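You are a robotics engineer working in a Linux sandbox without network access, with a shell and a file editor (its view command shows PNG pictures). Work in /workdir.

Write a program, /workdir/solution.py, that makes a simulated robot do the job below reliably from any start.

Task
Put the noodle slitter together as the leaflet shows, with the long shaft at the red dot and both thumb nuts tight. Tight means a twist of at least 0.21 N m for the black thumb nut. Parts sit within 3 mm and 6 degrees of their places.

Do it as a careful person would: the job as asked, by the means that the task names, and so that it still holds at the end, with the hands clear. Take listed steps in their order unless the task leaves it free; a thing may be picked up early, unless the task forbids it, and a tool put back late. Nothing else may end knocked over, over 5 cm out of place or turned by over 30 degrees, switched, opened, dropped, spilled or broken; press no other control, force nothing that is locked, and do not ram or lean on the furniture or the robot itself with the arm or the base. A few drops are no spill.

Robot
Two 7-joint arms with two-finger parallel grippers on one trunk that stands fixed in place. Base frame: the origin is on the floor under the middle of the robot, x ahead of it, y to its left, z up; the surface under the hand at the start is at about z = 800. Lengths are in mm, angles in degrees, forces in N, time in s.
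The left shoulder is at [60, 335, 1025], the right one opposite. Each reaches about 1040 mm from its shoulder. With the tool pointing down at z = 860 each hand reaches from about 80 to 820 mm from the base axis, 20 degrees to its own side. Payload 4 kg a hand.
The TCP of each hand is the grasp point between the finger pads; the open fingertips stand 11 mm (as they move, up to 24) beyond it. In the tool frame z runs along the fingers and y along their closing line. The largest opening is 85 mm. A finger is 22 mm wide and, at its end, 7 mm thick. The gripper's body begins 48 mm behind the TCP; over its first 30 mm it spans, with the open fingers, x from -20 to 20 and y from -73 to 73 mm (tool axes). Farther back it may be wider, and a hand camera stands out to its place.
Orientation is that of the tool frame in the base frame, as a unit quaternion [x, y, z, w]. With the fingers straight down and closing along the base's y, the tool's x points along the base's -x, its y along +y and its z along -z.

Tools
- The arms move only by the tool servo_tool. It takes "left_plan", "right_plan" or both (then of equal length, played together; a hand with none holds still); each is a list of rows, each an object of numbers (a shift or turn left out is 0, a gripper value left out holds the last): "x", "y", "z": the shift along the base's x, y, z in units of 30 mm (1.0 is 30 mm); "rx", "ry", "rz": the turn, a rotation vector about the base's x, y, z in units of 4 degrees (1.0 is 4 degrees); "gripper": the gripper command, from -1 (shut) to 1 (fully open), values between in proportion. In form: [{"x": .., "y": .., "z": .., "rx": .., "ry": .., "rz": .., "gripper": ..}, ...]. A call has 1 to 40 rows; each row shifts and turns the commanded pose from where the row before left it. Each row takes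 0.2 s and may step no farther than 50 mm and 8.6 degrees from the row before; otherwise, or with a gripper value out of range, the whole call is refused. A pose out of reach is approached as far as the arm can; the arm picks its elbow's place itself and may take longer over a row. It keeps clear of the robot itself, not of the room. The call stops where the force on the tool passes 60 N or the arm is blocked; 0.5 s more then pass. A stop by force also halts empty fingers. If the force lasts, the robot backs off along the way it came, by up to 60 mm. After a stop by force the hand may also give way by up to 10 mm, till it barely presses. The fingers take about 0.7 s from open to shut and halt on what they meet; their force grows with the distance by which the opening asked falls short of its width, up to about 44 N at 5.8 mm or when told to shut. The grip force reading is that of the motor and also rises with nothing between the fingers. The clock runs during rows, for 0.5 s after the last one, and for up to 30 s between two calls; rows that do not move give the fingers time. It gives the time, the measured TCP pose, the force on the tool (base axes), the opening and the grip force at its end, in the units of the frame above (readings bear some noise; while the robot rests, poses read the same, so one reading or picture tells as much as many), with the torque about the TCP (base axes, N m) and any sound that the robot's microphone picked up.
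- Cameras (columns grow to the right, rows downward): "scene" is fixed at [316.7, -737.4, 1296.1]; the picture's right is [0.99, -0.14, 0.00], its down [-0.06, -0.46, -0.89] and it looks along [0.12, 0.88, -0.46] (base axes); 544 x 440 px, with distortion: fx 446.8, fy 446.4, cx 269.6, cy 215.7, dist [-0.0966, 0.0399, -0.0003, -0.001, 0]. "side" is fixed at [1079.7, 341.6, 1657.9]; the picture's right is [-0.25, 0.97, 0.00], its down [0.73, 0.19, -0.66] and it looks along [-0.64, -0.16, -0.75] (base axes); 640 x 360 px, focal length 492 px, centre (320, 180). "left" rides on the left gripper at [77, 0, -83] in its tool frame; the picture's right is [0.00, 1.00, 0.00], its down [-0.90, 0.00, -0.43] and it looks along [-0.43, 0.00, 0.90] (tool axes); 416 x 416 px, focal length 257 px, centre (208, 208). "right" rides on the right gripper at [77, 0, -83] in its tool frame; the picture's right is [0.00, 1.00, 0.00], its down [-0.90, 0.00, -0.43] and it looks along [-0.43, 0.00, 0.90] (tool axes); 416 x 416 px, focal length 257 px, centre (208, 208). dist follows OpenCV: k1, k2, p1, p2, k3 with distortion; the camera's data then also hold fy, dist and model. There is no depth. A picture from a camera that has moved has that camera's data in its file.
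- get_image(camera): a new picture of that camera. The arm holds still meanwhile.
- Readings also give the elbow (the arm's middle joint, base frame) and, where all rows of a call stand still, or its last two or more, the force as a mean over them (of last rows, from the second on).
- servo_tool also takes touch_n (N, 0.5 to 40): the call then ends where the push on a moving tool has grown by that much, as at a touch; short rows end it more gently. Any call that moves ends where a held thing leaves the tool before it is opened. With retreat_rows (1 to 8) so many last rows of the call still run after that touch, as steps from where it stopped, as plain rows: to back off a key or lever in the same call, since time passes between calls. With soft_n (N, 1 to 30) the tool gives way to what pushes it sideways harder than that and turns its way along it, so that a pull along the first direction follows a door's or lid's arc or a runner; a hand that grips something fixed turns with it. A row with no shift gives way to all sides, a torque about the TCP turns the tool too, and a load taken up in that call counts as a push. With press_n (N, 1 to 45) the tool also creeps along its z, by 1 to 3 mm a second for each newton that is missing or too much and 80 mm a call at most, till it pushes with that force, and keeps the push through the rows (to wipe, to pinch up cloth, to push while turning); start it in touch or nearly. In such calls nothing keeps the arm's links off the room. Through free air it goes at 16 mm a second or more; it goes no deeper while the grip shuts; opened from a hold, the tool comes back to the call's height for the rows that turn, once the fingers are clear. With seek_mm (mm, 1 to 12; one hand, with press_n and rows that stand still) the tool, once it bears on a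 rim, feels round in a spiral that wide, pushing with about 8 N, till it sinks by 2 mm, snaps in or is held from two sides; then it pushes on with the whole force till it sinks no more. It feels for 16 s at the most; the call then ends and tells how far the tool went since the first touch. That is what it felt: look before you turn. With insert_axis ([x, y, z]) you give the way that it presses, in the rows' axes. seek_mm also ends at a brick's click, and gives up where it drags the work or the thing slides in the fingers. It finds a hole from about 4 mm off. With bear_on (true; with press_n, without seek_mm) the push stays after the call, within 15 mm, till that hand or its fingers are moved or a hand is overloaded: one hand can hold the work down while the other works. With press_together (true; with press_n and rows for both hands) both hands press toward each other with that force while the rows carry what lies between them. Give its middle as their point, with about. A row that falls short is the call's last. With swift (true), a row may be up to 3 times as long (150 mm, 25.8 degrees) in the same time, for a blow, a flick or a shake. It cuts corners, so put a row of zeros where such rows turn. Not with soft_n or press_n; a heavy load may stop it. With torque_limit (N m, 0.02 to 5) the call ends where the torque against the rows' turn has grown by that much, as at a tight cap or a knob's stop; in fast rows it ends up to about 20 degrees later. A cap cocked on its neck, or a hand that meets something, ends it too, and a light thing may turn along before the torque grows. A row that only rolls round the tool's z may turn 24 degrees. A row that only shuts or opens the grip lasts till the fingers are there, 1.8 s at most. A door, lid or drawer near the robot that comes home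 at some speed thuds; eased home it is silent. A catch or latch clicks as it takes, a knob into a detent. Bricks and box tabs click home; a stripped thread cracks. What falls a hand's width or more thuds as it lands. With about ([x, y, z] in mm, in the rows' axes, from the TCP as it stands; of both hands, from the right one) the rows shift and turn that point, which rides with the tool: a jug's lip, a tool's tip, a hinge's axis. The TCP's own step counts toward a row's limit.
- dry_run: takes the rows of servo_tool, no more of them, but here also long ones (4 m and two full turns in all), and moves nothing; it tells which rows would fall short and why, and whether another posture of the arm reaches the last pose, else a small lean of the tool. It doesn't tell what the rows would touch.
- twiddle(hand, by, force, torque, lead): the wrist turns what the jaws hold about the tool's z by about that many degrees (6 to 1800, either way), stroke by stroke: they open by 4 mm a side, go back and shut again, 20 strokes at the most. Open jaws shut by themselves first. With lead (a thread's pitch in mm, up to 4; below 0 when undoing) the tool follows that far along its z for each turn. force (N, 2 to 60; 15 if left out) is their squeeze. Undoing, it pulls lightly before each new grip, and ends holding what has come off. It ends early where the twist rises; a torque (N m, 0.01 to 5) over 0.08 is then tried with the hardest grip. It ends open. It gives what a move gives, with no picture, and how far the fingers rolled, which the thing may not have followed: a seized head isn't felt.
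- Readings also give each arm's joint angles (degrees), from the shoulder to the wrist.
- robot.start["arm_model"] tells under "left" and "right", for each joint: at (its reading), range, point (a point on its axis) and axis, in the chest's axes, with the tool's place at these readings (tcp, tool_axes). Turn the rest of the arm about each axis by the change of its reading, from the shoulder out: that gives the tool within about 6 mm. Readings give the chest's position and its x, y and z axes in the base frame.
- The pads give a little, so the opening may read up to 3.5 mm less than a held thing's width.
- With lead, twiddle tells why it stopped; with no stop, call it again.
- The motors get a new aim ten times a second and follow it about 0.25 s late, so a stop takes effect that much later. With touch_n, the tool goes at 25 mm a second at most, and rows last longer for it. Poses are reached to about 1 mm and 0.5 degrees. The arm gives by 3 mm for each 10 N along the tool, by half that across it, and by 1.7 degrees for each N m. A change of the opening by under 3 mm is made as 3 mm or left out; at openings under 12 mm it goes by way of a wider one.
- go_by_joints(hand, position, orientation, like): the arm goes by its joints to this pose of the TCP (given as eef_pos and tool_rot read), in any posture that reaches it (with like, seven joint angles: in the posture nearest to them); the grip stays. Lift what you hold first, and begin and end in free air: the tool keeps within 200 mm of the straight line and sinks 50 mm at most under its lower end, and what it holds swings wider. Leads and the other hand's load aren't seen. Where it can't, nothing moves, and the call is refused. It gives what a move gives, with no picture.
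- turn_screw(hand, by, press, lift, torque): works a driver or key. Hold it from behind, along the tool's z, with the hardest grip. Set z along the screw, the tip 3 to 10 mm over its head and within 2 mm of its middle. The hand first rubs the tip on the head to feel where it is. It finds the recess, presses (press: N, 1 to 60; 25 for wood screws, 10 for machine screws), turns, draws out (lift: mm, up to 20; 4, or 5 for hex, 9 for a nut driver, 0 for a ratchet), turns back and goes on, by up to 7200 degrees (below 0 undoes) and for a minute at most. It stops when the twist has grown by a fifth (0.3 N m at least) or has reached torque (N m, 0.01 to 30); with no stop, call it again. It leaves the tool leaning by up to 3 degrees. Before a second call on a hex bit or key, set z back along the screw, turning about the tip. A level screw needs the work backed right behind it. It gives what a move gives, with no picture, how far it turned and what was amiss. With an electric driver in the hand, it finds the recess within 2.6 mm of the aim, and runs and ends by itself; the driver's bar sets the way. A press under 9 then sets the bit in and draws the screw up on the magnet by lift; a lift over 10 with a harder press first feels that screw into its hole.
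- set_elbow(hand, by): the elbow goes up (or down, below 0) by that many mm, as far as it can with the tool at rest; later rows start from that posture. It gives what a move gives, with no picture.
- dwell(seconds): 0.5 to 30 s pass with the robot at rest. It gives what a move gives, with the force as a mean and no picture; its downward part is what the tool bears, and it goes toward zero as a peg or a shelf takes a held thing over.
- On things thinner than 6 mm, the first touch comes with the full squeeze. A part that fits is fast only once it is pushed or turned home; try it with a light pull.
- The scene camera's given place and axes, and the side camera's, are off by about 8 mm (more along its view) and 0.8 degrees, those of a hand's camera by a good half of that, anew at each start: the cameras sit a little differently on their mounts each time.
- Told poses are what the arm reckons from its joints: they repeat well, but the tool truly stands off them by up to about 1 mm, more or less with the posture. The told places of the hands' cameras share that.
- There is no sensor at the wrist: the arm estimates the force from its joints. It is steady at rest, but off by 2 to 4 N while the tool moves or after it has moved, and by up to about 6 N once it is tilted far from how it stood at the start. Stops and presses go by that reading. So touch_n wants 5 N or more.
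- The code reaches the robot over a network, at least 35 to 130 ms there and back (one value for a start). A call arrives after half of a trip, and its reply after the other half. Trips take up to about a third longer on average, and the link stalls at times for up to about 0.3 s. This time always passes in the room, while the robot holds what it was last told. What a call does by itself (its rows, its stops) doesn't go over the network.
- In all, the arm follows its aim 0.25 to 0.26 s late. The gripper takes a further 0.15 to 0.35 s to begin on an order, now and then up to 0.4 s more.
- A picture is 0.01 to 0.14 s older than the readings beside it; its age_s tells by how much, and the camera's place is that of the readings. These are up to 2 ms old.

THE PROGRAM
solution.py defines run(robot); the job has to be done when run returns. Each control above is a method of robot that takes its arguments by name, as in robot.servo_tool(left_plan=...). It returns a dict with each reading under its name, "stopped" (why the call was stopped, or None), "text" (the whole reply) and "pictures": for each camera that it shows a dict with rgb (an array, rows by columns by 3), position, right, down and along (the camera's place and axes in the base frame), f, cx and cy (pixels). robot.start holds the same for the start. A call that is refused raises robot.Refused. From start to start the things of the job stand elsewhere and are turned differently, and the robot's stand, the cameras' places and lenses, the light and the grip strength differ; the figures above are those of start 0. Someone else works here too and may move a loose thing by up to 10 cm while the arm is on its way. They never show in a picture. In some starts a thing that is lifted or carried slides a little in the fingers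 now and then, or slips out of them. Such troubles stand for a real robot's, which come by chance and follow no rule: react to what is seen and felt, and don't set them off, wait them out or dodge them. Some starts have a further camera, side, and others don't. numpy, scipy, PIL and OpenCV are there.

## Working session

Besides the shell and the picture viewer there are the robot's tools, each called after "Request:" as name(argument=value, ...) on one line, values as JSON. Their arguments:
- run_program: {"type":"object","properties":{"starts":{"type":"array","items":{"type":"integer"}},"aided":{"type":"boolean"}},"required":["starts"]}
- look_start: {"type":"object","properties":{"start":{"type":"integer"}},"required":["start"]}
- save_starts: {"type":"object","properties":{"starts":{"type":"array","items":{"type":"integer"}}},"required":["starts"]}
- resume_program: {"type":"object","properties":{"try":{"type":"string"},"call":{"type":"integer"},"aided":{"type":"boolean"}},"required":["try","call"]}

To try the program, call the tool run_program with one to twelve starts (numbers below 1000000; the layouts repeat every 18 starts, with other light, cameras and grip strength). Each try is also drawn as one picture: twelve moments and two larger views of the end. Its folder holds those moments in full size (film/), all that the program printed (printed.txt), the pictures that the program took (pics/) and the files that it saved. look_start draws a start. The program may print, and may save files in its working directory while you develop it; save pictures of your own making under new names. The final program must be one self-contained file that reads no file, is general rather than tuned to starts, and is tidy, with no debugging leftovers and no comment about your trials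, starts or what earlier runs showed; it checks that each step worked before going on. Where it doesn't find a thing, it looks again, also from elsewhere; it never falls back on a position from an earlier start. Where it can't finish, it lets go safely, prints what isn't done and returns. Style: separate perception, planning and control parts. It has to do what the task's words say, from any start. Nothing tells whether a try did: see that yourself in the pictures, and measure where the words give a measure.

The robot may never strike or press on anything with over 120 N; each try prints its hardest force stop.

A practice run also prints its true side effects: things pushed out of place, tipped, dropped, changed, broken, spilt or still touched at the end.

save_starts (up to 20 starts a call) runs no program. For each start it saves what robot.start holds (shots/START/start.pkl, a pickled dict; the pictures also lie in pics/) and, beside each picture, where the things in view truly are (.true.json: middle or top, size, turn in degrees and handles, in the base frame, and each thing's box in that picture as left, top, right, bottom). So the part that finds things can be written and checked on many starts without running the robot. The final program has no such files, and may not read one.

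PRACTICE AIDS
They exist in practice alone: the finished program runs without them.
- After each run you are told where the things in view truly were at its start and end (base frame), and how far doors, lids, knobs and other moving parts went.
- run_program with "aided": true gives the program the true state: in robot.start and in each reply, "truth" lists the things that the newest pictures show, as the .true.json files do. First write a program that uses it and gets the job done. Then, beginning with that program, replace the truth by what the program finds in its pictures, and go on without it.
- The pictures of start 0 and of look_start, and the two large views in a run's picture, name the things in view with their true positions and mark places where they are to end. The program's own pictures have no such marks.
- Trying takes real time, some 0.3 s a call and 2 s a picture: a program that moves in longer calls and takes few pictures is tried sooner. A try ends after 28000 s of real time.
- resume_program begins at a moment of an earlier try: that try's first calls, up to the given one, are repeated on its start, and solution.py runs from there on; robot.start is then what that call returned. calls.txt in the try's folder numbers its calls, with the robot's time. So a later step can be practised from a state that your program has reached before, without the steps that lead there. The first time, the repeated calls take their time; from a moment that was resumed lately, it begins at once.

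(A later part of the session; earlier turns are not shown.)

```bash
cd /workdir && cat src/c_see.py | head -520
```

```text
# ======================================================================================
# Perception
# ======================================================================================

class View:
    """A hand camera's picture, placed with the correction `mount` (shift, then turn, in camera axes).

    `hand` holds the corners of the convex pieces that ride with the tool and hide the room."""

    def __init__(self, picture, mount, tool_pos, hand):
        self.rgb = cv2.GaussianBlur(np.asarray(picture["rgb"], np.float32), (0, 0), 0.6)
        self.tone = np.log(self.rgb + 40)
        self.focal = picture["f"]
        self.centre = np.array([picture["cx"], picture["cy"]]) - 0.5
        self.told_eye = np.array(picture["position"], float)
        self.told_axes = Rotation.from_matrix(
            np.column_stack([picture[name] for name in ("right", "down", "along")])).as_matrix()
        self.tool_rot = Rotation.from_matrix(self.told_axes @ CAMERA_AXES.T)
        self.tool_pos, self.hand = np.array(tool_pos, float), hand
        self.remount(mount)

    def remount(self, mount):
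        self.eye = self.told_eye + self.told_axes @ mount[:3]
        self.axes = self.told_axes @ Rotation.from_rotvec(mount[3:]).as_matrix()
        self.maps = {}

    def project(self, points):
        local = (points - self.eye) @ self.axes
        return local[..., :2] / np.maximum(local[..., 2:], 1.0) * self.focal + self.centre

    def ray(self, pixels):
        flat = (np.asarray(pixels, float) - self.centre) / self.focal
        return np.concatenate([flat, np.ones_like(flat[..., :1])], -1) @ self.axes.T

    @property
    def clear(self):
        """1 where the picture shows the room, 0 on the hand and at the border."""
        if "clear" not in self.maps:
            hidden = self.shadow([self.tool_pos + self.tool_rot.apply(piece) for piece in self.hand])
            hidden[[0, -1]] = hidden[:, [0, -1]] = 1
            self.maps["clear"] = 1 - cv2.dilate(hidden, np.ones((7, 7), np.uint8))
        return self.maps["clear"]

    def shadow(self, pieces):
        """1 where the picture would show these convex pieces, 0 elsewhere."""
        mask = np.zeros(self.rgb.shape[:2], np.float32)
        for piece in pieces:
            cv2.fillConvexPoly(mask, cv2.convexHull(self.project(piece).round().astype(np.int32)), 1)
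        return mask

    @property
    def colours(self):
        """Per pixel, from 0 to 1: how blue, red, yellow and dark it is beside the white table."""
        if "colours" not in self.maps:
            pixels = self.rgb[self.clear > 0][::7]
            grey = pixels[np.ptp(pixels, axis=1) < 0.3 * pixels.max(1)]
            grey = grey if len(grey) > 100 else pixels
            white = np.median(grey[grey.sum(1) >= np.median(grey.sum(1))], axis=0)
            r, g, b = np.moveaxis(self.rgb / white, 2, 0)
            level = np.maximum(np.maximum(r, g), b) + 0.08
            self.maps["colours"] = np.dstack([
                ramp((b - r) / level, 0.15, 0.35),
                ramp((r - g) / level, 0.2, 0.35) * ramp((g - b) / level, 0.25, 0.12),
                ramp((g - b) / level, 0.1, 0.2) * ramp((r - g) / level, -0.05, 0.02),
                ramp(level, 0.65, 0.45) * ramp(np.abs(r - b) / level, 0.25, 0.15)]).astype(np.float32)
        return self.maps["colours"]

    def without(self, pieces):
        """The same view, with these convex pieces left out of what it shows."""
        ahead = [piece[(piece - self.eye) @ self.axes[:, 2] > 30] for piece in pieces]
        view = copy(self)
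        view.hand = self.hand + [self.tool_rot.inv().apply(piece - self.tool_pos) for piece in ahead if len(piece) > 2]
        view.maps = {"colours": self.colours}
        return view

    def sample(self, image, pixels):
        pixels = np.asarray(pixels, np.float32)
        grid = pixels if pixels.ndim == 3 else pixels[None]
        values = cv2.remap(image, grid[..., 0], grid[..., 1], cv2.INTER_LINEAR, borderMode=cv2.BORDER_CONSTANT)
        return values if pixels.ndim == 3 else values[0]


BLUE, RED, YELLOW, DARK = range(4)


def ramp(value, start, end):
    return np.clip((value - start) / (end - start), 0, 1)


# ---- Fitting shapes to the edges in pictures ------------------------------------------

def visible_edges(body, view, others):
    """The body's edge points that the view shows, their pixels, and the normals in the picture."""
    points, directions = body.edges(view.eye)
    pixels = view.project(points)
    shown = (view.sample(view.clear, pixels) > 0.99) & ((points - view.eye) @ view.axes[:, 2] > 20)
    for other in others:
        if other is not body and shown.any() and span(other.pos, body.pos) < 300:
            shown &= ~other.hides(points, view.eye, -0.2 if span(other.pos, body.pos) < 100 else 1.0)
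    along = view.project(points + 0.1 * directions) - pixels
    along /= np.linalg.norm(along, axis=1, keepdims=True) + 1e-12
    return points[shown], pixels[shown], np.c_[-along[:, 1], along[:, 0]][shown]


def nearest_edges(view, pixels, normals, reach):
    """For each pixel the offset along its normal to the likeliest edge, and how plain that edge is."""
    offsets = np.arange(-2 * reach - 1.5, 2 * reach + 1.6, 0.5)
    line = pixels[:, None] + offsets[None, :, None] * normals[:, None]
    aside = np.c_[normals[:, 1], -normals[:, 0]][:, None]
    profile = sum(view.sample(view.tone, line + shift * aside) for shift in (-0.8, 0, 0.8)) / 3
    slope = np.linalg.norm(profile[:, 2:] - profile[:, :-2], axis=2)
    slope *= view.sample(view.clear, line)[:, 1:-1] > 0.99
    before, middle, after = slope[:, :-2], slope[:, 1:-1], slope[:, 2:]
    plain = middle ** 2 / (middle ** 2 + 0.07 ** 2)
    merit = ((middle >= before) & (middle > after)) * plain * middle ** 0.3
    merit = merit * np.exp(-0.5 * (offsets[2:-2] / reach) ** 2)
    rows, best = np.arange(len(pixels)), merit.argmax(1)
    a, b, c = before[rows, best], middle[rows, best], after[rows, best]
    offset = offsets[2:-2][best] + 0.25 * np.clip((a - c) / np.minimum(a - 2 * b + c, -1e-6), -1, 1)
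    return offset, plain[rows, best] * (merit[rows, best] > 0)


def edge_equations(body, view, others, reach):
    """Offsets to the seen edges, their weights, and their slopes by the body's pose and the camera's mount."""
    points, pixels, normals = visible_edges(body, view, others)
    if len(points) < 8:
        return None
    offset, plain = nearest_edges(view, pixels, normals, reach)
    local = (points - view.eye) @ view.axes
    slope = np.c_[normals, -(normals * local[:, :2]).sum(1) / local[:, 2]] * view.focal / local[:, 2:]
    in_room = slope @ view.axes.T
    by_pose = np.c_[in_room, np.cross(points - body.top, in_room)]
    by_mount = np.c_[-slope, np.cross(slope, local)]
    return offset, plain / (1 + (offset / (0.6 * reach)) ** 2), by_pose, by_mount


def shift_body(body, step):
    pivot, turn = body.top, Rotation.from_rotvec(step[3:])
    body.pos, body.rot = pivot + step[:3] + turn.apply(body.pos - pivot), turn * body.rot


def fit(body, views, leeway, others=(), yaw=0.0, reaches=(4, 3, 2, 1.5, 1, 1)):
    """Moves the body onto its edges and tells how well they match.

    `leeway` holds the expected errors: along, then about the x, y and z axes turned by `yaw`."""
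    scale = np.kron(np.eye(2), turned(yaw).as_matrix()) * np.r_[leeway[:3], np.radians(leeway[3:])]
    moved = np.zeros(6)
    for reach in reaches:
        normal, pull = np.eye(6), -moved
        for view in views:
            equations = edge_equations(body, view, others, reach)
            if equations:
                offset, weight, slopes = equations[0], equations[1], equations[2] @ scale
                normal += slopes.T @ (slopes * weight[:, None])
                pull = pull + slopes.T @ (offset * weight)
        step = np.linalg.solve(normal, pull)
        moved += step
        shift_body(body, scale @ step)
    return match(body, views, others)


def match(body, views, others=()):
    """The share of the body's visible edges that the pictures bear out."""
    marks = []
    for view in views:
        _, pixels, normals = visible_edges(body, view, others)
        if len(pixels) >= 8:
            offset, plain = nearest_edges(view, pixels, normals, 1.0)
            marks.append(plain * np.exp(-0.5 * (offset / 0.8) ** 2))
    return float(np.concatenate(marks).mean()) if marks else 0.0


ON_TABLE = (10, 10, 0, 0, 0, 10)
IN_RACK = (0.5, 0.5, 0.3, 0.05, 0.05, 2)


# ---- Searching a level plane for shapes -----------------------------------------------

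def onto_level(points, eye, z):
    """Where the lines from the eye through the points meet the level plane at height z."""
    sight = points - eye
    return eye + sight * ((z - eye[2]) / sight[..., 2:])


class Plan:
    """Several views merged on the level plane at height z, as seen from above."""

    def __init__(self, views, low, high, z, cell):
        self.low, self.cell, self.z = np.array(low[:2], float), cell, z
        xs, ys = np.meshgrid(np.arange(low[0], high[0], cell), np.arange(low[1], high[1], cell))
        grid = np.dstack([xs, ys, np.full(xs.shape, z)])
        self.edges = np.zeros(xs.shape + (2,), np.float32)
        self.colours = np.zeros(xs.shape + (4,), np.float32)
        total = np.zeros(xs.shape, np.float32)
        for view in views:
            pixels = view.project(grid)
            sight = grid - view.eye
            steep = -sight[..., 2] / np.linalg.norm(sight, axis=2)
            clear = cv2.erode(view.sample(view.clear, pixels), np.ones((3, 3), np.uint8)) > 0.99
            weight = (clear * (sight @ view.axes[:, 2] > 20) * (steep > 0.55) * steep ** 6).astype(np.float32)
            tone = view.sample(view.tone, pixels)
            gx, gy = (cv2.Sobel(tone, cv2.CV_32F, dx, 1 - dx, scale=1 / 8) for dx in (1, 0))
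            xx, yy, xy = (gx * gx).sum(2), (gy * gy).sum(2), (gx * gy).sum(2)
            self.edges += np.dstack([xx - yy, 2 * xy]) * (weight / (xx + yy + 0.04 ** 2))[..., None]
            self.colours += view.sample(view.colours, pixels) * weight[..., None]
            total += weight
        self.seen = total > 0
        self.edges /= total[..., None] + 1e-6
        self.colours /= total[..., None] + 1e-6

    def places(self, cells):
        return self.low + self.cell * np.asarray(cells, float)

    def keep_to(self, outline, margin=0.0):
        """Leaves what lies outside the convex outline, or within the margin of it, out of all searches."""
        inside, corners = np.zeros(self.seen.shape, np.uint8), ((outline - self.low) / self.cell).round().astype(np.int32)
        cv2.fillConvexPoly(inside, corners, 1)
        cv2.polylines(inside, [corners], True, 0, 1 + int(2 * margin / self.cell))
        self.seen &= inside > 0
        return self

    def offsets(self, radius):
        steps = np.arange(-int(radius / self.cell + 2), int(radius / self.cell + 2) + 1) * self.cell
        return np.meshgrid(steps, steps)

    def mean(self, colour, mask):
        kernel = mask.astype(np.float32) / mask.sum()
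        return cv2.filter2D(self.colours[..., colour], -1, kernel, borderType=cv2.BORDER_CONSTANT)

    def band(self, colour, inner, outer):
        """Everywhere, the share of the colour between two radii."""
        radius = np.hypot(*self.offsets(outer))
        return self.mean(colour, (radius >= inner) & (radius <= outer))

    def outline(self, curves, yaw=0.0):
        """Everywhere, how well edges run along these curves, turned by yaw."""
        points, directions = (turned(yaw).apply(np.vstack(part)) for part in zip(*curves))
        size = len(self.offsets(np.abs(points[:, :2]).max())[0])
        cells = (points[:, :2] / self.cell).round().astype(int) + size // 2
        double = 2 * np.arctan2(directions[:, 1], directions[:, 0])
        score = 0
        for layer, values in enumerate((-np.cos(double), -np.sin(double))):
            kernel = np.zeros((size, size), np.float32)
            np.add.at(kernel, (cells[:, 1], cells[:, 0]), values / len(values))
            score = score + cv2.filter2D(self.edges[..., layer], -1, kernel, borderType=cv2.BORDER_CONSTANT)
        return score

    def likeness(self, body, eye):
        """Everywhere, how well edges run as the body's would from this eye, were its middle seen there."""
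        points, directions = body.edges(eye, 1.0)
        ends = [points, points + 0.1 * directions, body.middle[None]]
        flat, ahead, middle = (onto_level(end, eye, self.z) for end in ends)
        return self.outline([(flat - middle, ahead - flat)])

    def peaks(self, score, least, apart=25.0):
        """Places and values of the score's peaks, best first."""
        score, found = score * self.seen, []
        while len(found) < 20 and score.max() > least:
            row, column = np.unravel_index(score.argmax(), score.shape)
            found.append((np.r_[self.places([column, row]), self.z], float(score.max())))
            cv2.circle(score, (int(column), int(row)), int(apart / self.cell), 0, -1)
        return found


def disc_score(plan, kind):
    """Everywhere, from 0 to 1: how much it looks like the top of a round part of this kind."""
    radius = WIDTH[kind] / 2
    if kind == "ring":
        rim, bore = (plan.outline([circle(0, 0, 0, r, 0.5)]) for r in (radius, 6.6))
        return 0.8 * rim + 0.4 * bore - sum(plan.band(colour, 9, 18) for colour in (BLUE, RED, YELLOW))
    colour, inner = {"spacer": (BLUE, 8), "gear": (RED, 8), "bush": (YELLOW, 7), "nut": (DARK, 0)}[kind]
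    inside = plan.band(colour, inner, min(radius - 1, 18))
    return inside - 1.5 * plan.band(colour, radius + 4, radius + 8)


def find_discs(plan, kind, least=0.45):
    return [(Body(kind, place - HEIGHT[kind] * UP), score)
            for place, score in plan.peaks(disc_score(plan, kind), least)]


def find_oblong(plan, kind):
    """The likeliest poses of the frame, the plate or the rack, up to half a turn."""
    curves = [curve for piece in SHAPES[kind] for curve in piece.edges(UP * 1e3, 1.0)
              if np.allclose(curve[0][:, 2], HEIGHT[kind], atol=1)]
    best, best_yaw = np.full(plan.seen.shape, -1, np.float32), np.zeros(plan.seen.shape)
    xs, ys = plan.offsets(115)
    for yaw in np.arange(0, 180, 3.0):
        score = plan.outline(curves, yaw)
        if kind != "plate":
            along, across = (np.abs(xs * np.cos(a) + ys * np.sin(a)) for a in np.radians([yaw, yaw + 90]))
            colour, length, breadth = (DARK, 36, 15) if kind == "frame" else (YELLOW, 85, 30)
            beyond = np.maximum(along - length, across - breadth)
            contrast = plan.mean(colour, beyond < -1) - plan.mean(colour, (beyond > 8) & (beyond < 20))
            score = 0.7 * score + 0.4 * contrast
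        best_yaw[score > best] = yaw
        best = np.maximum(best, score)
    found = []
    for place, score in plan.peaks(best, 0.3, 60)[:4]:
        column, row = ((place[:2] - plan.low) / plan.cell).round().astype(int)
        found.append((Body(kind, place - HEIGHT[kind] * UP, turned(best_yaw[row, column])), score))
    return found


def colour_at(views, point, colour):
    """How strongly the views show the colour at a point."""
    pixels = [(view, view.project(point[None])) for view in views]
    values = [view.sample(view.colours, pixel)[0, colour] for view, pixel in pixels
              if view.sample(view.clear, pixel)[0] > 0.99]
    return float(np.mean(values)) if values else 0.0


def find_table(views, table):
    """The outline of the table top, as far as it lies in the work space."""
    plan = Plan(views, WORK_LOW, WORK_HIGH, table, 4.0)
    white = (plan.seen & (plan.colours.sum(2) < 0.25)).astype(np.uint8)
    white = cv2.morphologyEx(white, cv2.MORPH_OPEN, np.ones((7, 7), np.uint8))
    outlines = cv2.findContours(white, cv2.RETR_EXTERNAL, cv2.CHAIN_APPROX_SIMPLE)[0]
    if not outlines:
        raise Trouble("the table is not in view")
    return plan.places(cv2.convexHull(max(outlines, key=cv2.contourArea))[:, 0])


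def textured_points(views):
    """Places of the features that two views agree on."""
    sift, matcher = cv2.SIFT_create(contrastThreshold=0.02), cv2.BFMatcher()
    features = [sift.detectAndCompute(view.rgb.mean(2).astype(np.uint8), view.clear.astype(np.uint8))
                for view in views]
    features = [(view, *found) for view, found in zip(views, features) if len(found[0]) > 2]
    places = [np.zeros((0, 3))]
    for k, (one, keys_one, looks_one) in enumerate(features):
        for other, keys_other, looks_other in features[:k]:
            pairs = [a for a, b in matcher.knnMatch(looks_one, looks_other, k=2) if a.distance < 0.8 * b.distance]
            if not pairs:
                continue
            a = one.ray([keys_one[pair.queryIdx].pt for pair in pairs])
            b = other.ray([keys_other[pair.trainIdx].pt for pair in pairs])
            normal, base = np.cross(a, b), other.eye - one.eye
            size = np.linalg.norm(normal, axis=1) + 1e-9
            depth = (np.cross(base, b) * normal).sum(1) / size ** 2
            good = (np.abs(normal @ base) / size < 2) & (size > 0.15) & (depth > 80) & (depth < 700)
            places.append(one.eye + depth[good, None] * a[good])
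    return np.vstack(places)


def find_leaflet(views, table):
    """Points that cover the leaflet on its sloping stand, or None."""
    points = textured_points(views)
    points = points[points[:, 2] > table + 10]
    if len(points) < 20:
        return None
    trios = points[np.random.default_rng(0).integers(len(points), size=(600, 3))]
    normals = np.cross(trios[:, 1] - trios[:, 0], trios[:, 2] - trios[:, 0])
    normals /= np.linalg.norm(normals, axis=1, keepdims=True) + 1e-9
    on_plane = np.abs(np.einsum("tk,tpk->tp", normals, points[None] - trios[:, :1])) < 3
    on_plane &= ((np.abs(normals[:, 2]) > 0.2) & (np.abs(normals[:, 2]) < 0.8))[:, None]
    points = points[on_plane[on_plane.sum(1).argmax()]]
    if len(points) < 20:
        return None
    middle = points.mean(0)
    normal = np.linalg.svd(points - middle, full_matrices=False)[2][2]
    across = np.cross(UP, normal) / np.hypot(normal[0], normal[1])
    slope = np.cross(normal, across)
    sideways = (points - middle) @ across
    near = sideways[np.abs(sideways - np.median(sideways)) < LEAFLET_SIZE[0] * 0.8]
    foot = middle + across * np.percentile(near, [2, 98]).mean() + slope * (table - middle[2]) / slope[2]
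    return np.array([foot + across * a + slope * np.sign(slope[2]) * b
                     for a in np.linspace(-0.5, 0.5, 30) * LEAFLET_SIZE[0]
                     for b in np.linspace(0, 1, 22) * LEAFLET_SIZE[1]])


# ---- Calibrating a hand camera --------------------------------------------------------

MOUNT_LEEWAY = np.r_[5.0, 5.0, 9.0, np.radians([0.6, 0.6, 0.6])]
WORK_LOW, WORK_HIGH = (150, -520), (920, 820)


def rough_mount(views, table):
    """A first estimate of the camera's mount, from the coloured parts that several views show."""
    places, sightings = [], []
    for view in views:
        view.remount(np.zeros(6))
        plan = Plan([view], view.eye - 330, view.eye + 330, table + DISC_HEIGHT, 1.5)
        for kind in ("spacer", "gear"):
            for body, _ in find_discs(plan, kind, 0.55):
                index = next((k for k, place in enumerate(places) if span(place, body.pos) < 30), len(places))
                if index == len(places):
                    places.append(body.top)
                sightings.append((view, index, view.project(body.top)))

    def errors(values):
        for view in views:
            view.remount(values[:6] * MOUNT_LEEWAY)
        points = np.c_[values[7:].reshape(-1, 2), np.full(len(places), table + DISC_HEIGHT + 10 * values[6])]
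        return np.concatenate([values[:7]] + [view.project(points[k]) - pixel for view, k, pixel in sightings])

    start = np.r_[np.zeros(7), np.ravel([place[:2] for place in places])]
    values = least_squares(errors, start, loss="soft_l1").x
    errors(values)
    return values[:6] * MOUNT_LEEWAY, table + 10 * values[6]


def refine_mount(mount, views, bodies, rise):
    """Fits the mount and the bodies on the table to all views, the table being `rise` higher than thought."""
    scale = np.r_[MOUNT_LEEWAY, np.tile([10, 10, 0.2], len(bodies))]
    tall = [body for body in bodies if body.kind in ("frame", "rack")]
    for reach in (2, 1.5, 1, 1, 1):
        normal, pull = np.diag(1 / scale ** 2), -np.r_[mount, np.zeros(3 * len(bodies))] / scale ** 2
        for k, body in enumerate(bodies):
            columns = np.r_[0:6, 6 + 3 * k:9 + 3 * k]
            for view in views:
                equations = edge_equations(body, view, tall, reach)
                if equations:
                    offset, weight, by_pose, by_mount = equations
                    slopes = np.c_[by_mount, by_pose[:, [0, 1, 5]]]
                    normal[np.ix_(columns, columns)] += slopes.T @ (slopes * weight[:, None])
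                    pull[columns] += slopes.T @ ((offset - rise * by_pose[:, 2]) * weight)
        step = np.linalg.solve(normal, pull)
        mount = mount + step[:6]
        for view in views:
            view.remount(mount)
        for body, (x, y, yaw) in zip(bodies, step[6:].reshape(-1, 3)):
            shift_body(body, np.array([x, y, rise, 0, 0, yaw]))
        rise = 0.0
    return mount


# ---- Fallen parts ---------------------------------------------------------------------

COLOURS = {"spacer": [BLUE], "gear": [RED], "bush": [YELLOW, DARK], "nut": [DARK]}
RESTING_TILTS = {"ring": (0, 90), "spacer": (0, 90), "gear": (0, 90), "bush": (0, 66, 90, 180), "nut": (0, 37, 90, 180),
                 "plate": (0,), "short shaft": (0, 90), "long shaft": (0, 90), "crank": (11, 151)}
LEANING_TILTS = {"ring": range(0, 91, 15), "spacer": range(0, 91, 15), "gear": range(0, 91, 15),
                 "bush": range(0, 181, 22), "nut": range(0, 181, 22), "plate": (0, 8, 16), "crank": (0, 25),
                 "short shaft": (30, 50, 65, 75, 83, 90), "long shaft": (30, 50, 65, 75, 83, 90)}


def fallen_turns(kind, tilts):
    """Attitudes with these tilts toward all sides, close enough together for a search."""
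    step = 15 if kind in DISCS else 5
    counts = [max(1, round(360 * np.sin(np.radians(tilt)) / step)) if kind in (*DISCS, *TIPS) else 360 // step
              for tilt in tilts]
    angles = [(0, tilt, yaw) for tilt, count in zip(tilts, counts) for yaw in np.arange(count) * 360 / count]
    if kind == "crank":
        angles += [(roll, 0, yaw) for roll in (90, -90) for yaw in range(0, 360, step)]
    return Rotation.from_euler("xyz", angles, degrees=True)


def about_middle(kind, middle, rot):
    return Body(kind, middle - rot.apply((0, 0, HEIGHT[kind] / 2)), rot)


def reversed_end(body):
    return about_middle(body.kind, body.middle, body.rot * Rotation.from_euler("x", np.pi))


def stray_candidates(kind, turns, heights, views, near, table):
    """For each attitude the place near this one at which the part fits all views best; the best ones first."""
    radius, steps = 55 + HEIGHT[kind] / 4, np.arange(-1, 1, 0.025)
    plans = [Plan([view], near - radius - 90, near + radius + 90, table + 12, 1.25) for view in views]
    for plan in plans:
        plan.edges = cv2.GaussianBlur(plan.edges, (0, 0), 1.0)
    tints = [0.4 * sum(plan.band(colour, 0, WIDTH[kind] / 2) for colour in COLOURS.get(kind, [])[:1]) for plan in plans]
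    shifts = np.stack(np.meshgrid(radius * steps, radius * steps, heights), -1).reshape(len(steps), -1, 3)
    found = []
    for rot in turns:
        body = about_middle(kind, np.r_[near[:2], 0], rot)
        body.pos[2] += table - body.hull()[:, 2].min()
        middles, score = body.middle + shifts, -0.001 * shifts[..., 2]
        for view, plan, tint in zip(views, plans, tints):
            cells = (onto_level(middles, view.eye, plan.z)[..., :2] - plan.low) / plan.cell
            score = score + view.sample(plan.likeness(body, view.eye) + tint, cells) / len(views)
        best = np.unravel_index(score.argmax(), score.shape)
        found.append((score[best], about_middle(kind, middles[best], rot)))
    return [body for _, body in sorted(found, key=lambda pair: -pair[0])]


def colour_match(body, views):
    """How well the body's outline agrees with the patch of its colour, from 0 to 1."""
    both = either = 1e-6
    for view in views:
        shadow, patch = view.shadow(body.pieces()), view.colours[..., COLOURS[body.kind]].sum(2).clip(0, 1)
        window = cv2.dilate(shadow, np.ones((15, 15), np.uint8)) * view.clear
        both += (np.minimum(shadow, patch) * window).sum()
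        either += (np.maximum(shadow, patch) * window).sum()
    return float(both / either)


# ---- The scene ------------------------------------------------------------------------

TURNS = {"gear": np.arange(-TOOTH_PITCH / 2, TOOTH_PITCH / 2, 2.0), "crank": np.arange(-60, 61, 3.0)}
LEAST_MATCH, FRAME_MATCH = 0.3, 0.42
EXPECTED_MATCH, SURE_MATCH, STRAY_MATCH = 0.38, 0.54, 0.4


class Scene:
    """What is known of the table and the things on it."""

    def __init__(self, table):
        self.table = table
        self.outline = self.frame = self.rack = None
        self.leaflet = np.zeros((0, 3))
        self.background = 0.0
        self.frame_yaws = []
        self.loose = []
        self.built = []

    def on_frame(self, part):
        return part.out_of(self.frame.pos, self.frame.rot)

    def bodies(self):
        return [body for body in (self.frame, self.rack) if body] + self.loose + list(map(self.on_frame, self.built))

    def obstacles(self, but=None):
        return np.vstack([self.leaflet] + [body.hull() for body in self.bodies() if body is not but])

    def taken(self, place, margin):
        """Whether a known thing stands within the margin of this place."""
        return bool((np.linalg.norm(self.obstacles()[:, :2] - place[:2], axis=1) < margin).any())

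    def take_stock(self, views):
```

```bash
cd /workdir && sed -n 520,740p src/c_see.py
```

```text
    def take_stock(self, views):
        """Finds all things anew."""
        if self.outline is None:
            self.outline = find_table(views, self.table)
        plans = {kind: Plan(views, WORK_LOW, WORK_HIGH, self.table + HEIGHT[kind], 2.0).keep_to(self.outline)
                 for kind in ("ring", "nut", "rack")}
        plans.update(dict.fromkeys(("frame", "plate", "spacer", "gear"), plans["ring"]), bush=plans["nut"])
        self.loose = []
        self.frame = self.find_ended(views, plans["frame"], "frame", RED_DOT, self.frame)
        if not self.frame:
            raise Trouble("the frame is not in sight")
        self.steady_frame()
        self.rack = self.find_ended(views, plans["rack"], "rack", KNOB_IN_RACK, self.rack)
        built = [part.kind for part in self.built]
        if self.rack:
            racked = [Body(kind, np.array(place)).out_of(self.rack.pos, self.rack.rot)
                      for kind, place in RACK_PLACES.items() if kind not in built]
            self.loose = [part for part in racked if fit(part, views, IN_RACK, racked + [self.rack]) > LEAST_MATCH]
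        if "plate" not in built:
            self.add_best(views, find_oblong(plans["plate"], "plate"), 1)
        for kind in DISCS:
            self.add_best(views, find_discs(plans[kind], kind), COUNT[kind] - built.count(kind))

    def add_best(self, views, candidates, count):
        known = self.bodies()
        for body, _ in candidates:
            body.pos[2] = self.table
        rated = [(score + fit(body, views, ON_TABLE, known), body) for body, score in candidates
                 if not self.taken(body.pos, 9) and score > 0.45]
        rated.sort(key=lambda pair: -pair[0])
        self.loose += [body for rating, body in rated[:count] if rating > 0.9]

    def find_ended(self, views, plan, kind, red_mark, before):
        """The frame or the rack, turned the way that it was before, or else the way that its red mark shows."""
        candidates = find_oblong(plan, kind)
        if not candidates or candidates[0][1] < 0.45:
            return before
        body = candidates[0][0]
        body.pos[2] = self.table
        ways = [body, Body(kind, body.pos, turned(body.yaw + 180))]
        body = max(ways, key=lambda way: colour_at(views, way.at(red_mark), RED)
                   + bool(before and abs(wrap(way.yaw - before.yaw)) < 60))
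        fit(body, views, ON_TABLE)
        return body

    def steady_frame(self):
        """Gives the frame the median of its last measured yaws, as far as they agree with the newest."""
        yaw = self.frame.yaw
        self.frame_yaws = [old for old in self.frame_yaws[-8:] if abs(wrap(old - yaw)) < 1.5] + [yaw]
        self.frame.rot = turned(yaw + np.median(wrap(np.array(self.frame_yaws) - yaw)))

    def refit_frame(self, view, in_front, keep_yaw=False):
        """Fits the frame to a close view, past a thing in front; tells whether it is still about where it was."""
        before = self.frame.copy()
        if fit(self.frame, [view], ON_TABLE, self.bodies() + [in_front]) < FRAME_MATCH:
            self.frame.pos, self.frame.rot = before.pos, before.rot
            return False
        if keep_yaw and abs(wrap(self.frame.yaw - before.yaw)) < 2.5:
            self.frame.rot = before.rot
        else:
            self.steady_frame()
        return True

    def find_built(self, place, view, least):
        """The part that the view shows at or above this place on the frame, in the frame's axes, or None."""
        others = self.bodies()
        if place.kind in TIPS:
            shaft = self.on_frame(place)
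            tip_match = find_tip(TIPS[place.kind], shaft.top, view, 2.5)[1]
            return place if min(tip_match, fit(shaft, [view], (1, 1, 1, 1, 1, 0), others)) > 0.8 * least else None
        rated = []
        for height in (0, 6, 12) if place.kind == "nut" else (0, 12):
            part = self.on_frame(Body(place.kind, place.pos + height * UP, place.rot))
            if part.kind in TURNS:
                find_turn(part, view, others)
            score = fit(part, [view], (1, 1, 2, 1, 1, 5), others)
            seen = part.into(self.frame.pos, self.frame.rot)
            if score > least and span(seen.pos, place.pos) < 4 and -5 < seen.pos[2] - place.pos[2] < 16:
                rated.append((score + 0.15 * (height == 0), seen))
        return max(rated, key=lambda pair: pair[0])[1] if rated else None

    def lacking(self):
        """The kinds of which fewer parts are known than the leaflet needs."""
        known = [part.kind for part in self.loose + self.built]
        return [kind for kind, count in COUNT.items() for _ in range(count - known.count(kind))]

    def clutter(self, views):
        """A plan of the table, and on it how much the views show that belongs to none of the known things."""
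        known = [piece for body in self.bodies() for piece in body.pieces()] + [self.leaflet]
        plan = Plan([view.without(known) for view in views], WORK_LOW, WORK_HIGH, self.table + 6, 2.0)
        inside = cv2.erode(plan.keep_to(self.outline, 10).seen.astype(np.uint8), np.ones((3, 3), np.uint8))
        return plan, cv2.GaussianBlur((np.linalg.norm(plan.edges, axis=2) + plan.colours.max(2)) * inside, (0, 0), 5)

    def note_background(self, views):
        self.background = cv2.dilate(self.clutter(views)[1], np.ones((5, 5), np.uint8))

    def unexplained(self, views):
        """Places at which something unknown has come to lie, the plainest first."""
        plan, clutter = self.clutter(views)
        return [place for place, _ in plan.peaks(clutter - self.background, 0.1, 70)]

    def find_stray(self, kind, views, near):
        """How well a part of this kind matches close to `near`, lying on the table or on other things, and that part."""
        others = self.bodies()
        bare = [view.without([piece for body in self.loose for piece in body.pieces()]) for view in views]
        searches = [(RESTING_TILTS[kind], [0.0], (3, 3, 0, 0, 0, 5), 0.08)]
        if self.taken(near, 60 + HEIGHT[kind] / 2):
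            searches.append((LEANING_TILTS[kind], np.arange(0, 30, 3.0), (3, 3, 3, 5, 5, 5), 0.0))
        rated = [(0.0, None)]
        for tilts, heights, leeway, bonus in searches:
            found = stray_candidates(kind, fallen_turns(kind, tilts), heights, bare, near, self.table)
            kinds_of_rest = list({round(body.tilt): body for body in reversed(found)}.values())
            for body in dict.fromkeys(found[:8] + kinds_of_rest):
                for way in [body] + [reversed_end(body)] * (kind in TIPS and body.tilt > 1):
                    if kind == "gear":
                        find_turn(way, views[0], others)
                    score = fit(way, views, leeway, others)
                    if kind in COLOURS:
                        score = (score + colour_match(way, bare)) / 2
                    if self.has_room(way) and (bonus or self.props(way)):
                        rated.append((score + bonus, way))
        self.rated = rated
        return max(rated, key=lambda pair: pair[0])

    def has_room(self, part):
        """Whether the part keeps out of the table and of the known things."""
        hull = part.hull()
        return hull[:, 2].min() > self.table - 3 and not any(other.holds(hull).mean() > 0.1 for other in self.bodies())

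    def props(self, part):
        """Whether a known thing is close enough to the part to hold it up."""
        return KDTree(self.obstacles()).query(part.hull())[0].min() < 8

    def in_rack(self, part):
        return part.kind in RACK_PLACES and part.hull()[:, 2].min() > self.table + 4

    def refit_loose(self, part, view):
        """Fits a loose part to a close view; tells whether it is still about where it was."""
        others = self.bodies()
        if part.kind in DISCS:
            plan = Plan([view], part.pos - 70, part.pos + 70, part.top[2], 0.8)
            near = [body for body, _ in find_discs(plan, part.kind, 0.35) if span(body.pos, part.pos) < 20]
            if not near:
                return False
            part.pos = np.r_[near[0].pos[:2], self.table]
            if part.kind == "gear":
                find_turn(part, view, others)
        elif self.in_rack(part):
            placed = [(body, body.into(self.rack.pos, self.rack.rot)) for body in self.loose if self.in_rack(body)]
            if fit(self.rack, [view], ON_TABLE, others) < LEAST_MATCH:
                return False
            for body, place in placed:
                moved = place.out_of(self.rack.pos, self.rack.rot)
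                body.pos, body.rot = moved.pos, moved.rot
            return fit(part, [view], IN_RACK, others, reaches=(2, 1.5, 1, 1)) > LEAST_MATCH
        return fit(part, [view], ON_TABLE, others) > LEAST_MATCH


def find_load(held, view, yaw):
    """How a thing sits in fingers that close across `yaw`; `held` is how it was taken up."""
    if held.kind == "gear":
        find_turn(held, view, [])
    spin = 3.0 if held.kind in ("gear", "crank") else 0.0
    firm, slid = held.copy(), held.copy()
    firm_match = fit(firm, [view], (0, 0.5, 0.1 * (held.kind == "gear"), 0, 0, spin), yaw=yaw)
    slid_match = fit(slid, [view], (2.0, 0.5, 2.0, 0.2, 2.0, spin), yaw=yaw, reaches=(8, 6, 4, 3, 2, 1.5, 1, 1))
    if max(firm_match, slid_match) < LEAST_MATCH:
        raise Trouble(f"the {held.kind} does not sit well in the fingers")
    shift = np.linalg.norm(slid.pos - firm.pos)
    return slid if shift > 2.0 and slid_match > firm_match + 0.1 else firm


def find_tip(kind, near, view, within):
    """The top of a shaft or stud, looked for within a distance of `near`, and how well it matches."""
    plan = Plan([view], near - within - 12, near + within + 12, near[2], 0.4)
    rows, columns = np.indices(plan.seen.shape)
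    plan.seen &= np.linalg.norm(plan.places(np.dstack([columns, rows])) - near[:2], axis=2) < within
    candidates = []
    for yaw in np.arange(0, 90, 6.0) if kind == "square tip" else [0.0]:
        points, directions = Body(kind, near, turned(yaw)).edges(view.eye, 0.4)
        flat = onto_level(points, view.eye, near[2]) - near
        level = np.abs(directions[:, 2]) < 0.5
        score = plan.outline([(flat[level], directions[level])])
        candidates += [(value, Body(kind, place, turned(yaw))) for place, value in plan.peaks(score, 0.02, 2.0)[:3]]
    tips = [tip for _, tip in sorted(candidates, key=lambda pair: -pair[0])[:5]]
    rated = [(fit(tip, [view], (1, 1, 0, 0, 0, 5), reaches=(1.2, 1, 1)), tip) for tip in tips]
    score, tip = max(rated, key=lambda pair: pair[0], default=(0.0, None))
    if tip and kind == "square tip":
        tip.rot = turned(square_yaw(tip.pos, 3.6, view))
        score = fit(tip, [view], (1, 1, 0, 0, 0, 1), reaches=(1, 1))
    return tip, score


def square_yaw(middle, radius, view):
    """The turn of a level square, from the way that edges run within the radius of its middle."""
    xs, ys = np.meshgrid(*[np.arange(-radius - 1, radius + 1.1, 0.25)] * 2)
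    patch = view.sample(view.tone, view.project(middle + np.dstack([xs, ys, 0 * xs]))).sum(2)
    gy, gx = np.gradient(patch)
    slope = (gx + 1j * gy)[np.hypot(xs, ys) < radius]
    return float(np.degrees(np.angle((slope ** 4 / (np.abs(slope) + 1e-9)).sum())) / 4)


def find_turn(body, view, others):
    """Turns a gear or the crank about its axis till it matches the picture best."""
    start, others = body.rot, [other for other in others if other is not body]

    def rating(turn):
        return fit(Body(body.kind, body.pos, start * turned(turn)), [view], (1, 1, 0, 0, 0, 1), others,
                   reaches=(2, 1.5, 1))

    body.rot = start * turned(max(TURNS[body.kind], key=rating))
```

```bash
cd /workdir && cat src/d_plan.py
```

```text
# ======================================================================================
# Planning
# ======================================================================================

SHOULDERS = {"left": np.array([60.0, 335.0, 1025.0]), "right": np.array([60.0, -335.0, 1025.0])}
UPPER_ARM, FOREARM, WRIST_BACK = 421.0, 314.0, 309.5
WRIST_REACH, LEAST_REACH = 715.0, 190.0
HOVER = 60.0
LEANS = (-56.0, 36.0)
CARRYING, CROSSING, ABOVE_CRANK = 35.0, 160.0, 210.0
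TIP_LEVEL = {"ring": 3.0, "spacer": 3.0, "gear": 3.0, "bush": 11.5, "nut": 5.0, "plate": 2.5,
             "short shaft": 60.0, "long shaft": 68.0, "crank": 7.0}


def leaflet_steps():
    """The parts in the leaflet's order, each at its place in the frame's axes."""
    short, long = SOCKET_X["short shaft"], SOCKET_X["long shaft"]
    steps = [("short shaft", short, BASE_TOP), ("long shaft", long, BASE_TOP)]
    for level in range(5):
        ring, spacer = (long, short) if level % 2 else (short, long)
        z = SOCKET_TOP + level * STACK_PITCH
        steps += [("ring", ring, z), ("spacer", spacer, z)]
    steps += [("gear", x, SOCKET_TOP + 5 * STACK_PITCH) for x in (short, long)]
    steps += [("plate", 0.0, SHOULDER_TOP)]
    steps += [("bush", x, BUSH_LEVEL) for x in (short, long)]
    steps += [("nut", x, PLATE_TOP) for x in POST_X]
    steps += [("crank", long, CRANK_LEVEL)]
    return [Body(kind, np.array([x, 0.0, z]), turned(-90 if kind == "crank" else 0)) for kind, x, z in steps]


def sits_right(part, place):
    return part.pos[2] < place.pos[2] + 4.5 and (part.kind != "crank" or abs(wrap(part.yaw - place.yaw)) < 3)


def alike(part, other):
    return part.kind == other.kind and span(part.pos, other.pos) < 8 and abs(part.tilt - other.tilt) < 5


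def as_built(part, place):
    """The part at its place, turned as it was seen if it is a gear."""
    return Body(place.kind, place.pos, turned(part.yaw) if part.kind == "gear" else place.rot)


@dataclass
class Pose:
    """A place of the TCP, with the tool's yaw and lean."""
    pos: np.ndarray
    yaw: float
    lean: float = 0.0

    @property
    def rot(self):
        return attitude(self.yaw, self.lean)

    def shifted(self, shift):
        return Pose(self.pos + shift, self.yaw, self.lean)

    def raised(self, height):
        return self.shifted(height * UP)

    def toward(self, other, share):
        return Pose(*(a + share * (b - a) for a, b in
                      ((self.pos, other.pos), (self.yaw, other.yaw), (self.lean, other.lean))))

    def steps_to(self, other, pace):
        """Evenly spaced poses up to the other one, each within one row of the last."""
        turn = np.hypot(other.yaw - self.yaw, other.lean - self.lean)
        count = int(max(1, np.ceil(np.linalg.norm(other.pos - self.pos) / pace), np.ceil(turn / 7.0)))
        return [self.toward(other, (k + 1) / count) for k in range(count)]


def wrist_turn(side, pose):
    """How far the last joint stands from the middle of its range."""
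    return wrap(pose.yaw - bearing(pose.pos - SHOULDERS[side]) - 180)


def unwound(side, pose):
    """The same pose, its yaw counted the way that the last joint gets there."""
    return Pose(pose.pos, bearing(pose.pos - SHOULDERS[side]) + 180 + wrist_turn(side, pose), pose.lean)


def wrist_place(side, pose):
    return pose.pos - pose.rot.apply([0, 0, WRIST_BACK]) - SHOULDERS[side]


def wrist_angles(side, pose):
    """The roll, bend and roll of the three wrist joints, with the elbow straight up."""
    wrist = wrist_place(side, pose)
    far = np.linalg.norm(wrist)
    slant = np.arccos(np.clip((FOREARM ** 2 + far ** 2 - UPPER_ARM ** 2) / (2 * FOREARM * far), -1, 1))
    forearm = attitude(bearing(wrist) + 180, np.degrees(slant - np.arcsin(wrist[2] / far)) - 90)
    first, bend, last = (forearm.inv() * pose.rot).as_euler("ZYZ", degrees=True)
    return wrap(first + 180), bend, wrap(last + 180)


def in_reach(side, pose):
    wrist = wrist_place(side, pose)
    across = bearing(wrist) * (1 if side == "right" else -1)
    if np.linalg.norm(wrist) > WRIST_REACH or np.hypot(*wrist[:2]) < LEAST_REACH or across > 68:
        return False
    first, bend, last = wrist_angles(side, pose)
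    return abs(first) < 110 and 12 < bend < 104 and max(abs(last), abs(wrist_turn(side, pose))) <= 155


def drawn_in(side, pose):
    """The pose, drawn toward the shoulder if it is too far away."""
    wrist = wrist_place(side, pose)
    excess = np.hypot(*wrist[:2]) - np.sqrt(max((WRIST_REACH - 1) ** 2 - wrist[2] ** 2, 0))
    return pose.shifted(-max(excess, 0) * heading(bearing(wrist)))


def easy_posture(side, way, table):
    """A high pose at this bearing from the shoulder, and the joint angles that reach it without twisting the arm."""
    place = np.r_[(SHOULDERS[side] + 400 * heading(way))[:2], table + 340]
    return Pose(place, way + 180), [-way if side == "left" else way, 15, 0, 80, 0, 85, 0]


def clearance(pose, boxes, obstacles):
    """The least distance from the boxes, which ride with the tool, to the obstacles."""
    near = obstacles[np.linalg.norm(obstacles[:, :2] - pose.pos[:2], axis=1) < 200]
    if not len(near):
        return 100.0
    points = pose.rot.inv().apply(near - pose.pos)[:, None]
    outside = np.maximum(np.maximum(boxes[:, 0] - points, points - boxes[:, 1]), 0)
    return float(np.sqrt((outside ** 2).sum(2).min()))


def room_for(side, pose, boxes, obstacles):
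    """The room that the boxes have on their way down to the pose; below 0 if the arm does not reach it."""
    if not (in_reach(side, pose) and in_reach(side, pose.raised(HOVER))):
        return -1.0
    return min(clearance(pose.raised(height), boxes, obstacles) for height in (0, HOVER / 2, HOVER))


def hang(rot, boxes):
    """How far the boxes, which ride with the tool, reach below the TCP."""
    down = rot.inv().apply(-UP)
    return float((boxes * down).max(1).sum(1).max())


def level_way(side, start, goal, height, pace):
    ends = [drawn_in(side, pose.raised(height - pose.pos[2])) for pose in (start, goal)]
    return ends[0].steps_to(ends[1], pace)


def by_way_of(side, start, way, goal, pace):
    """Poses that lead straight up or down onto the level way, along it, and from its end to the goal."""
    onto = start.steps_to(start.raised(way[0].pos[2] - start.pos[2]), pace)
    off = goal.raised(way[-1].pos[2] - goal.pos[2]).steps_to(goal, pace)
    return [drawn_in(side, pose) for pose in onto + way + off[:-1]] + [goal]


def route(side, start, goal, boxes, scene, carrying):
    """Poses that lead to the goal above all things; a load is kept low for as long as nothing tall is near."""
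    goal, obstacles = unwound(side, goal), scene.obstacles()
    floor = scene.table + max(hang(start.toward(goal, share).rot, boxes) for share in np.linspace(0, 1, 9))
    pace, poses = 30 if carrying else 45, []
    tall = obstacles[obstacles[:, 2] > scene.table + 20]
    if carrying and clearance(start.raised(floor + CARRYING - start.pos[2]), boxes, tall) > 50:
        way = level_way(side, start, goal, floor + CARRYING, pace)
        free = list(takewhile(lambda pose: clearance(pose, boxes, tall) > 50, way))
        if len(free) == len(way):
            return by_way_of(side, start, way, goal, 25)
        if free:
            poses, start = by_way_of(side, start, free, free[-1], 25)[:-1], free[-1]
    height = max(start.pos[2], goal.pos[2], floor + CROSSING)
    while height < scene.table + 340 and any(clearance(pose, boxes, obstacles) < 12
                                             for pose in level_way(side, start, goal, height, pace)):
        height += 20
    return poses + by_way_of(side, start, level_way(side, start, goal, height, pace), goal, min(pace - 5, 30))


def grasp_pose(part, yaw, lean=0.0):
    """The tool's pose when its shut fingers hold the part."""
    tool = attitude(yaw, lean)
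    tips = part.at((0, 0, TIP_LEVEL[part.kind] + 11 * abs(np.sin(np.radians(lean)))))
    return Pose(tips - tool.apply([0, 0, fingertip(WIDTH[part.kind])]), yaw, lean)


def grasp_opening(part):
    return WIDTH[part.kind] + 18


def grasp_yaws(part):
    if part.kind == "plate":
        return [part.yaw, part.yaw + 180]
    if part.kind == "crank":
        return [part.yaw + turn + skew for turn in (0, 180) for skew in (0, -12, 12)]
    if part.kind == "gear":
        return part.yaw + np.arange(TOOTH_PITCH / 2, 360, TOOTH_PITCH)
    return np.arange(0, 360, 15.0)


def plan_grasp(side, part, scene, leans=(0.0,)):
    """The grasp that leaves the hand the most room, and that room; None if the arm has no grasp."""
    obstacles, boxes = scene.obstacles(but=part), hand_boxes(grasp_opening(part))
    best = None
    for lean, yaw in product(leans, grasp_yaws(part)):
        pose = grasp_pose(part, yaw, lean)
        room = room_for(side, pose, boxes, obstacles)
        merit = min(room, 20) - abs(wrist_turn(side, pose)) / 60 - abs(lean) / 4
        if room >= 0 and (best is None or merit > best[0]):
            best = merit, pose, room
    return best and best[1:]


def tool_for(load, pos, yaw, tilt=0.0):
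    """The tool's pose, at this yaw, that sets the held thing at pos, upright or tipped toward the yaw."""
    axis = load.rot.apply(UP)
    lean = wrap(float(np.degrees(np.arctan2(-axis[0], -axis[2]))) - tilt)
    return Pose(pos - attitude(yaw, lean).apply(load.pos), yaw, lean)


def box_round(body):
    hull = body.hull()
    return np.array([(hull.min(0), hull.max(0))])


def frame_yaw(side, frame):
    """The tool's yaw for work at the frame: the fingers close across it."""
    return min((frame.yaw, frame.yaw + 180), key=lambda yaw: abs(wrist_turn(side, Pose(frame.pos, yaw))))


def bare_places(scene, near, side="left", apart=0.0):
    """Places on the table that this arm and the left one reach, spaced apart; the roomy and near ones first."""
    obstacles, outline, rated = scene.obstacles(), scene.outline.astype(np.float32), []
    bulk = np.where(obstacles[:, 2] > scene.table + 40, 70.0, 0.0)
    for x, y in product(np.arange(WORK_LOW[0], WORK_HIGH[0], 15.0), np.arange(WORK_LOW[1], WORK_HIGH[1], 15.0)):
        place = np.array([x, y, scene.table])
        if (cv2.pointPolygonTest(outline, (float(x), float(y)), True) > 90
                and all(260 < span(place, SHOULDERS[arm]) < 640 for arm in (side, "left"))):
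            room = (np.linalg.norm(obstacles[:, :2] - place[:2], axis=1) - bulk).min()
            rated.append((min(room, 65) - span(place, near) / 50, place))
    places = []
    for _, place in sorted(rated, key=lambda pair: -pair[0]):
        if len(places) < 60 and all(span(place, other) > apart for other in places):
            places.append(place)
    if not places:
        raise Trouble("there is no bare place on the table")
    return places


def resting_tilt(slant):
    """The least tilt with which the tool can put down a load that is tipped by `slant` when the tool is upright."""
    return next(tilt for tilt in (0, 90, -90, 180) if LEANS[0] - 2 <= wrap(slant - tilt) <= LEANS[1] + 2)


def plan_set_down(side, load, scene, near):
    """The pose that puts the load on a bare place, as upright as can be, and so that it can be turned further."""
    hand = np.vstack([hand_boxes(WIDTH[load.kind] + extra) for extra in (0, 16)])
    boxes, obstacles = np.vstack([hand, box_round(load)]), scene.obstacles()
    tilt = resting_tilt(tool_for(load, near, 0).lean)
    for place in bare_places(scene, near, side, 35):
        rated = []
        for yaw in np.arange(0, 360, 15.0):
            pose = tool_for(load, place, yaw, tilt)
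            lowest = min(load.out_of(pose.pos, pose.rot).hull()[:, 2].min(), pose.pos[2] - hang(pose.rot, hand))
            pose = pose.raised(scene.table - lowest)
            room = room_for(side, pose, boxes, obstacles)
            if abs(tilt) == 90 and room > 8:
                middle = np.r_[load.out_of(pose.pos, pose.rot).middle[:2], scene.table + 28]
                next_grasps = Pose(middle, yaw + 90 - tilt, LEANS[0]), Pose(middle, yaw - 90 - tilt, LEANS[1])
                room = min(room, max(room_for("left", grasp, hand, obstacles) for grasp in next_grasps))
            rated.append((min(room, 25) - abs(wrist_turn(side, pose)) / 30, room, pose))
        _, room, pose = max(rated, key=lambda entry: entry[0])
        if room > 8:
            return pose
    raise Trouble(f"there is no room to put the {load.kind} down")


def stands_right(part, table):
    """Whether a loose part stands on the table the way that it is to be fitted."""
    return part.tilt < (15 if part.kind == "crank" else 5) and part.hull()[:, 2].min() < table + 3


def holds(kind):
    """The places at which the fingers can take a fallen part, in its own axes, and its width there."""
    if kind == "crank":
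        return [((0, 0, 9), WIDTH[kind]), ((60, 0, 38), 18.4)]
    if kind in TIPS:
        return [((0, 0, z), WIDTH[kind]) for z in (62, 78, 46)]
    return [((0, 0, {"bush": 13.5, "nut": 10.5}.get(kind, HEIGHT[kind] / 2)), WIDTH[kind])]


def plan_righting(part, scene):
    """The arm, the grasp and the hold with which a fallen part can be turned as far upright as can be."""
    axis, hull, options = part.rot.apply(UP), part.hull(), []
    slight = part.tilt < (35 if part.kind in ("plate", "crank") else 6) or part.tilt > 174
    yaws = grasp_yaws(part) if slight else [bearing(axis), bearing(axis) + 180]
    for (hold, width), yaw, lean, off_middle, side in product(
            holds(part.kind), yaws, np.arange(LEANS[0], LEANS[1] + 1, 4.0), (0, 4, -4, 8, -8), SHOULDERS):
        place, (cos, sin, _) = part.at(hold), heading(lean)
        depth = min(4.0, (place[2] - hull[:, 2].min() - 1.5 - 11 * abs(sin) + off_middle * sin) / cos)
        if depth > 1:
            grasp = Pose(place - attitude(yaw, lean).apply([off_middle, 0, fingertip(width) - depth]), yaw, lean)
            slant = lean + np.degrees(np.arctan2(axis @ heading(yaw), axis[2]))
            tilt = resting_tilt(slant)
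            merit = (3 * min(depth, 11 - abs(off_middle)) - abs(off_middle) / 4 - abs(tilt) / 3 - 2 * (side != "left")
                     - max(abs(lean), abs(wrap(slant - tilt))) / 20 - abs(wrist_turn(side, grasp)) / 200)
            options.append((merit, side, grasp, hold, width))
    best, obstacles = (-np.inf, None), scene.obstacles(but=part)
    for merit, side, grasp, hold, width in sorted(options, key=lambda option: -option[0]):
        if merit + 10 < best[0]:
            break
        aside = np.linalg.norm(np.cross(hull - part.at(hold), axis), axis=1) > width / 2 + 2
        own = hull[aside & (part.kind == "crank")]
        room = room_for(side, grasp, hand_boxes(width + 14), np.vstack([obstacles, own]))
        if room > 0.5 and merit + min(room, 10) > best[0]:
            best = merit + min(room, 10), (side, grasp, hold, width)
    if not best[1]:
        raise Trouble(f"there is no way to take up the fallen {part.kind}")
    return best[1]


def viewpoints(near, table, lowest, obstacles):
    """The arm that best looks at a place from all round, and its poses for that, each as low as is safe."""
    rounds = {side: [] for side in SHOULDERS}
    for side, turns in product(SHOULDERS, ((50, 90), (135,), (225,), (310, 270))):
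        poses = [drawn_in(side, Pose(np.r_[near[:2], table + height] - (0.55 * height - 32) * heading(yaw), yaw))
                 for yaw in bearing(near - SHOULDERS[side]) + np.array(turns) for height in np.arange(lowest, 260, 30)]
        rounds[side] += [pose for pose in poses
                         if in_reach(side, pose) and clearance(pose, hand_boxes(85), obstacles) > 20][:1]
    side = max(rounds, key=lambda side: len(rounds[side]) - abs(span(near, SHOULDERS[side]) - 450) / 100
               + (side == "left"))
    return side, rounds[side]
```

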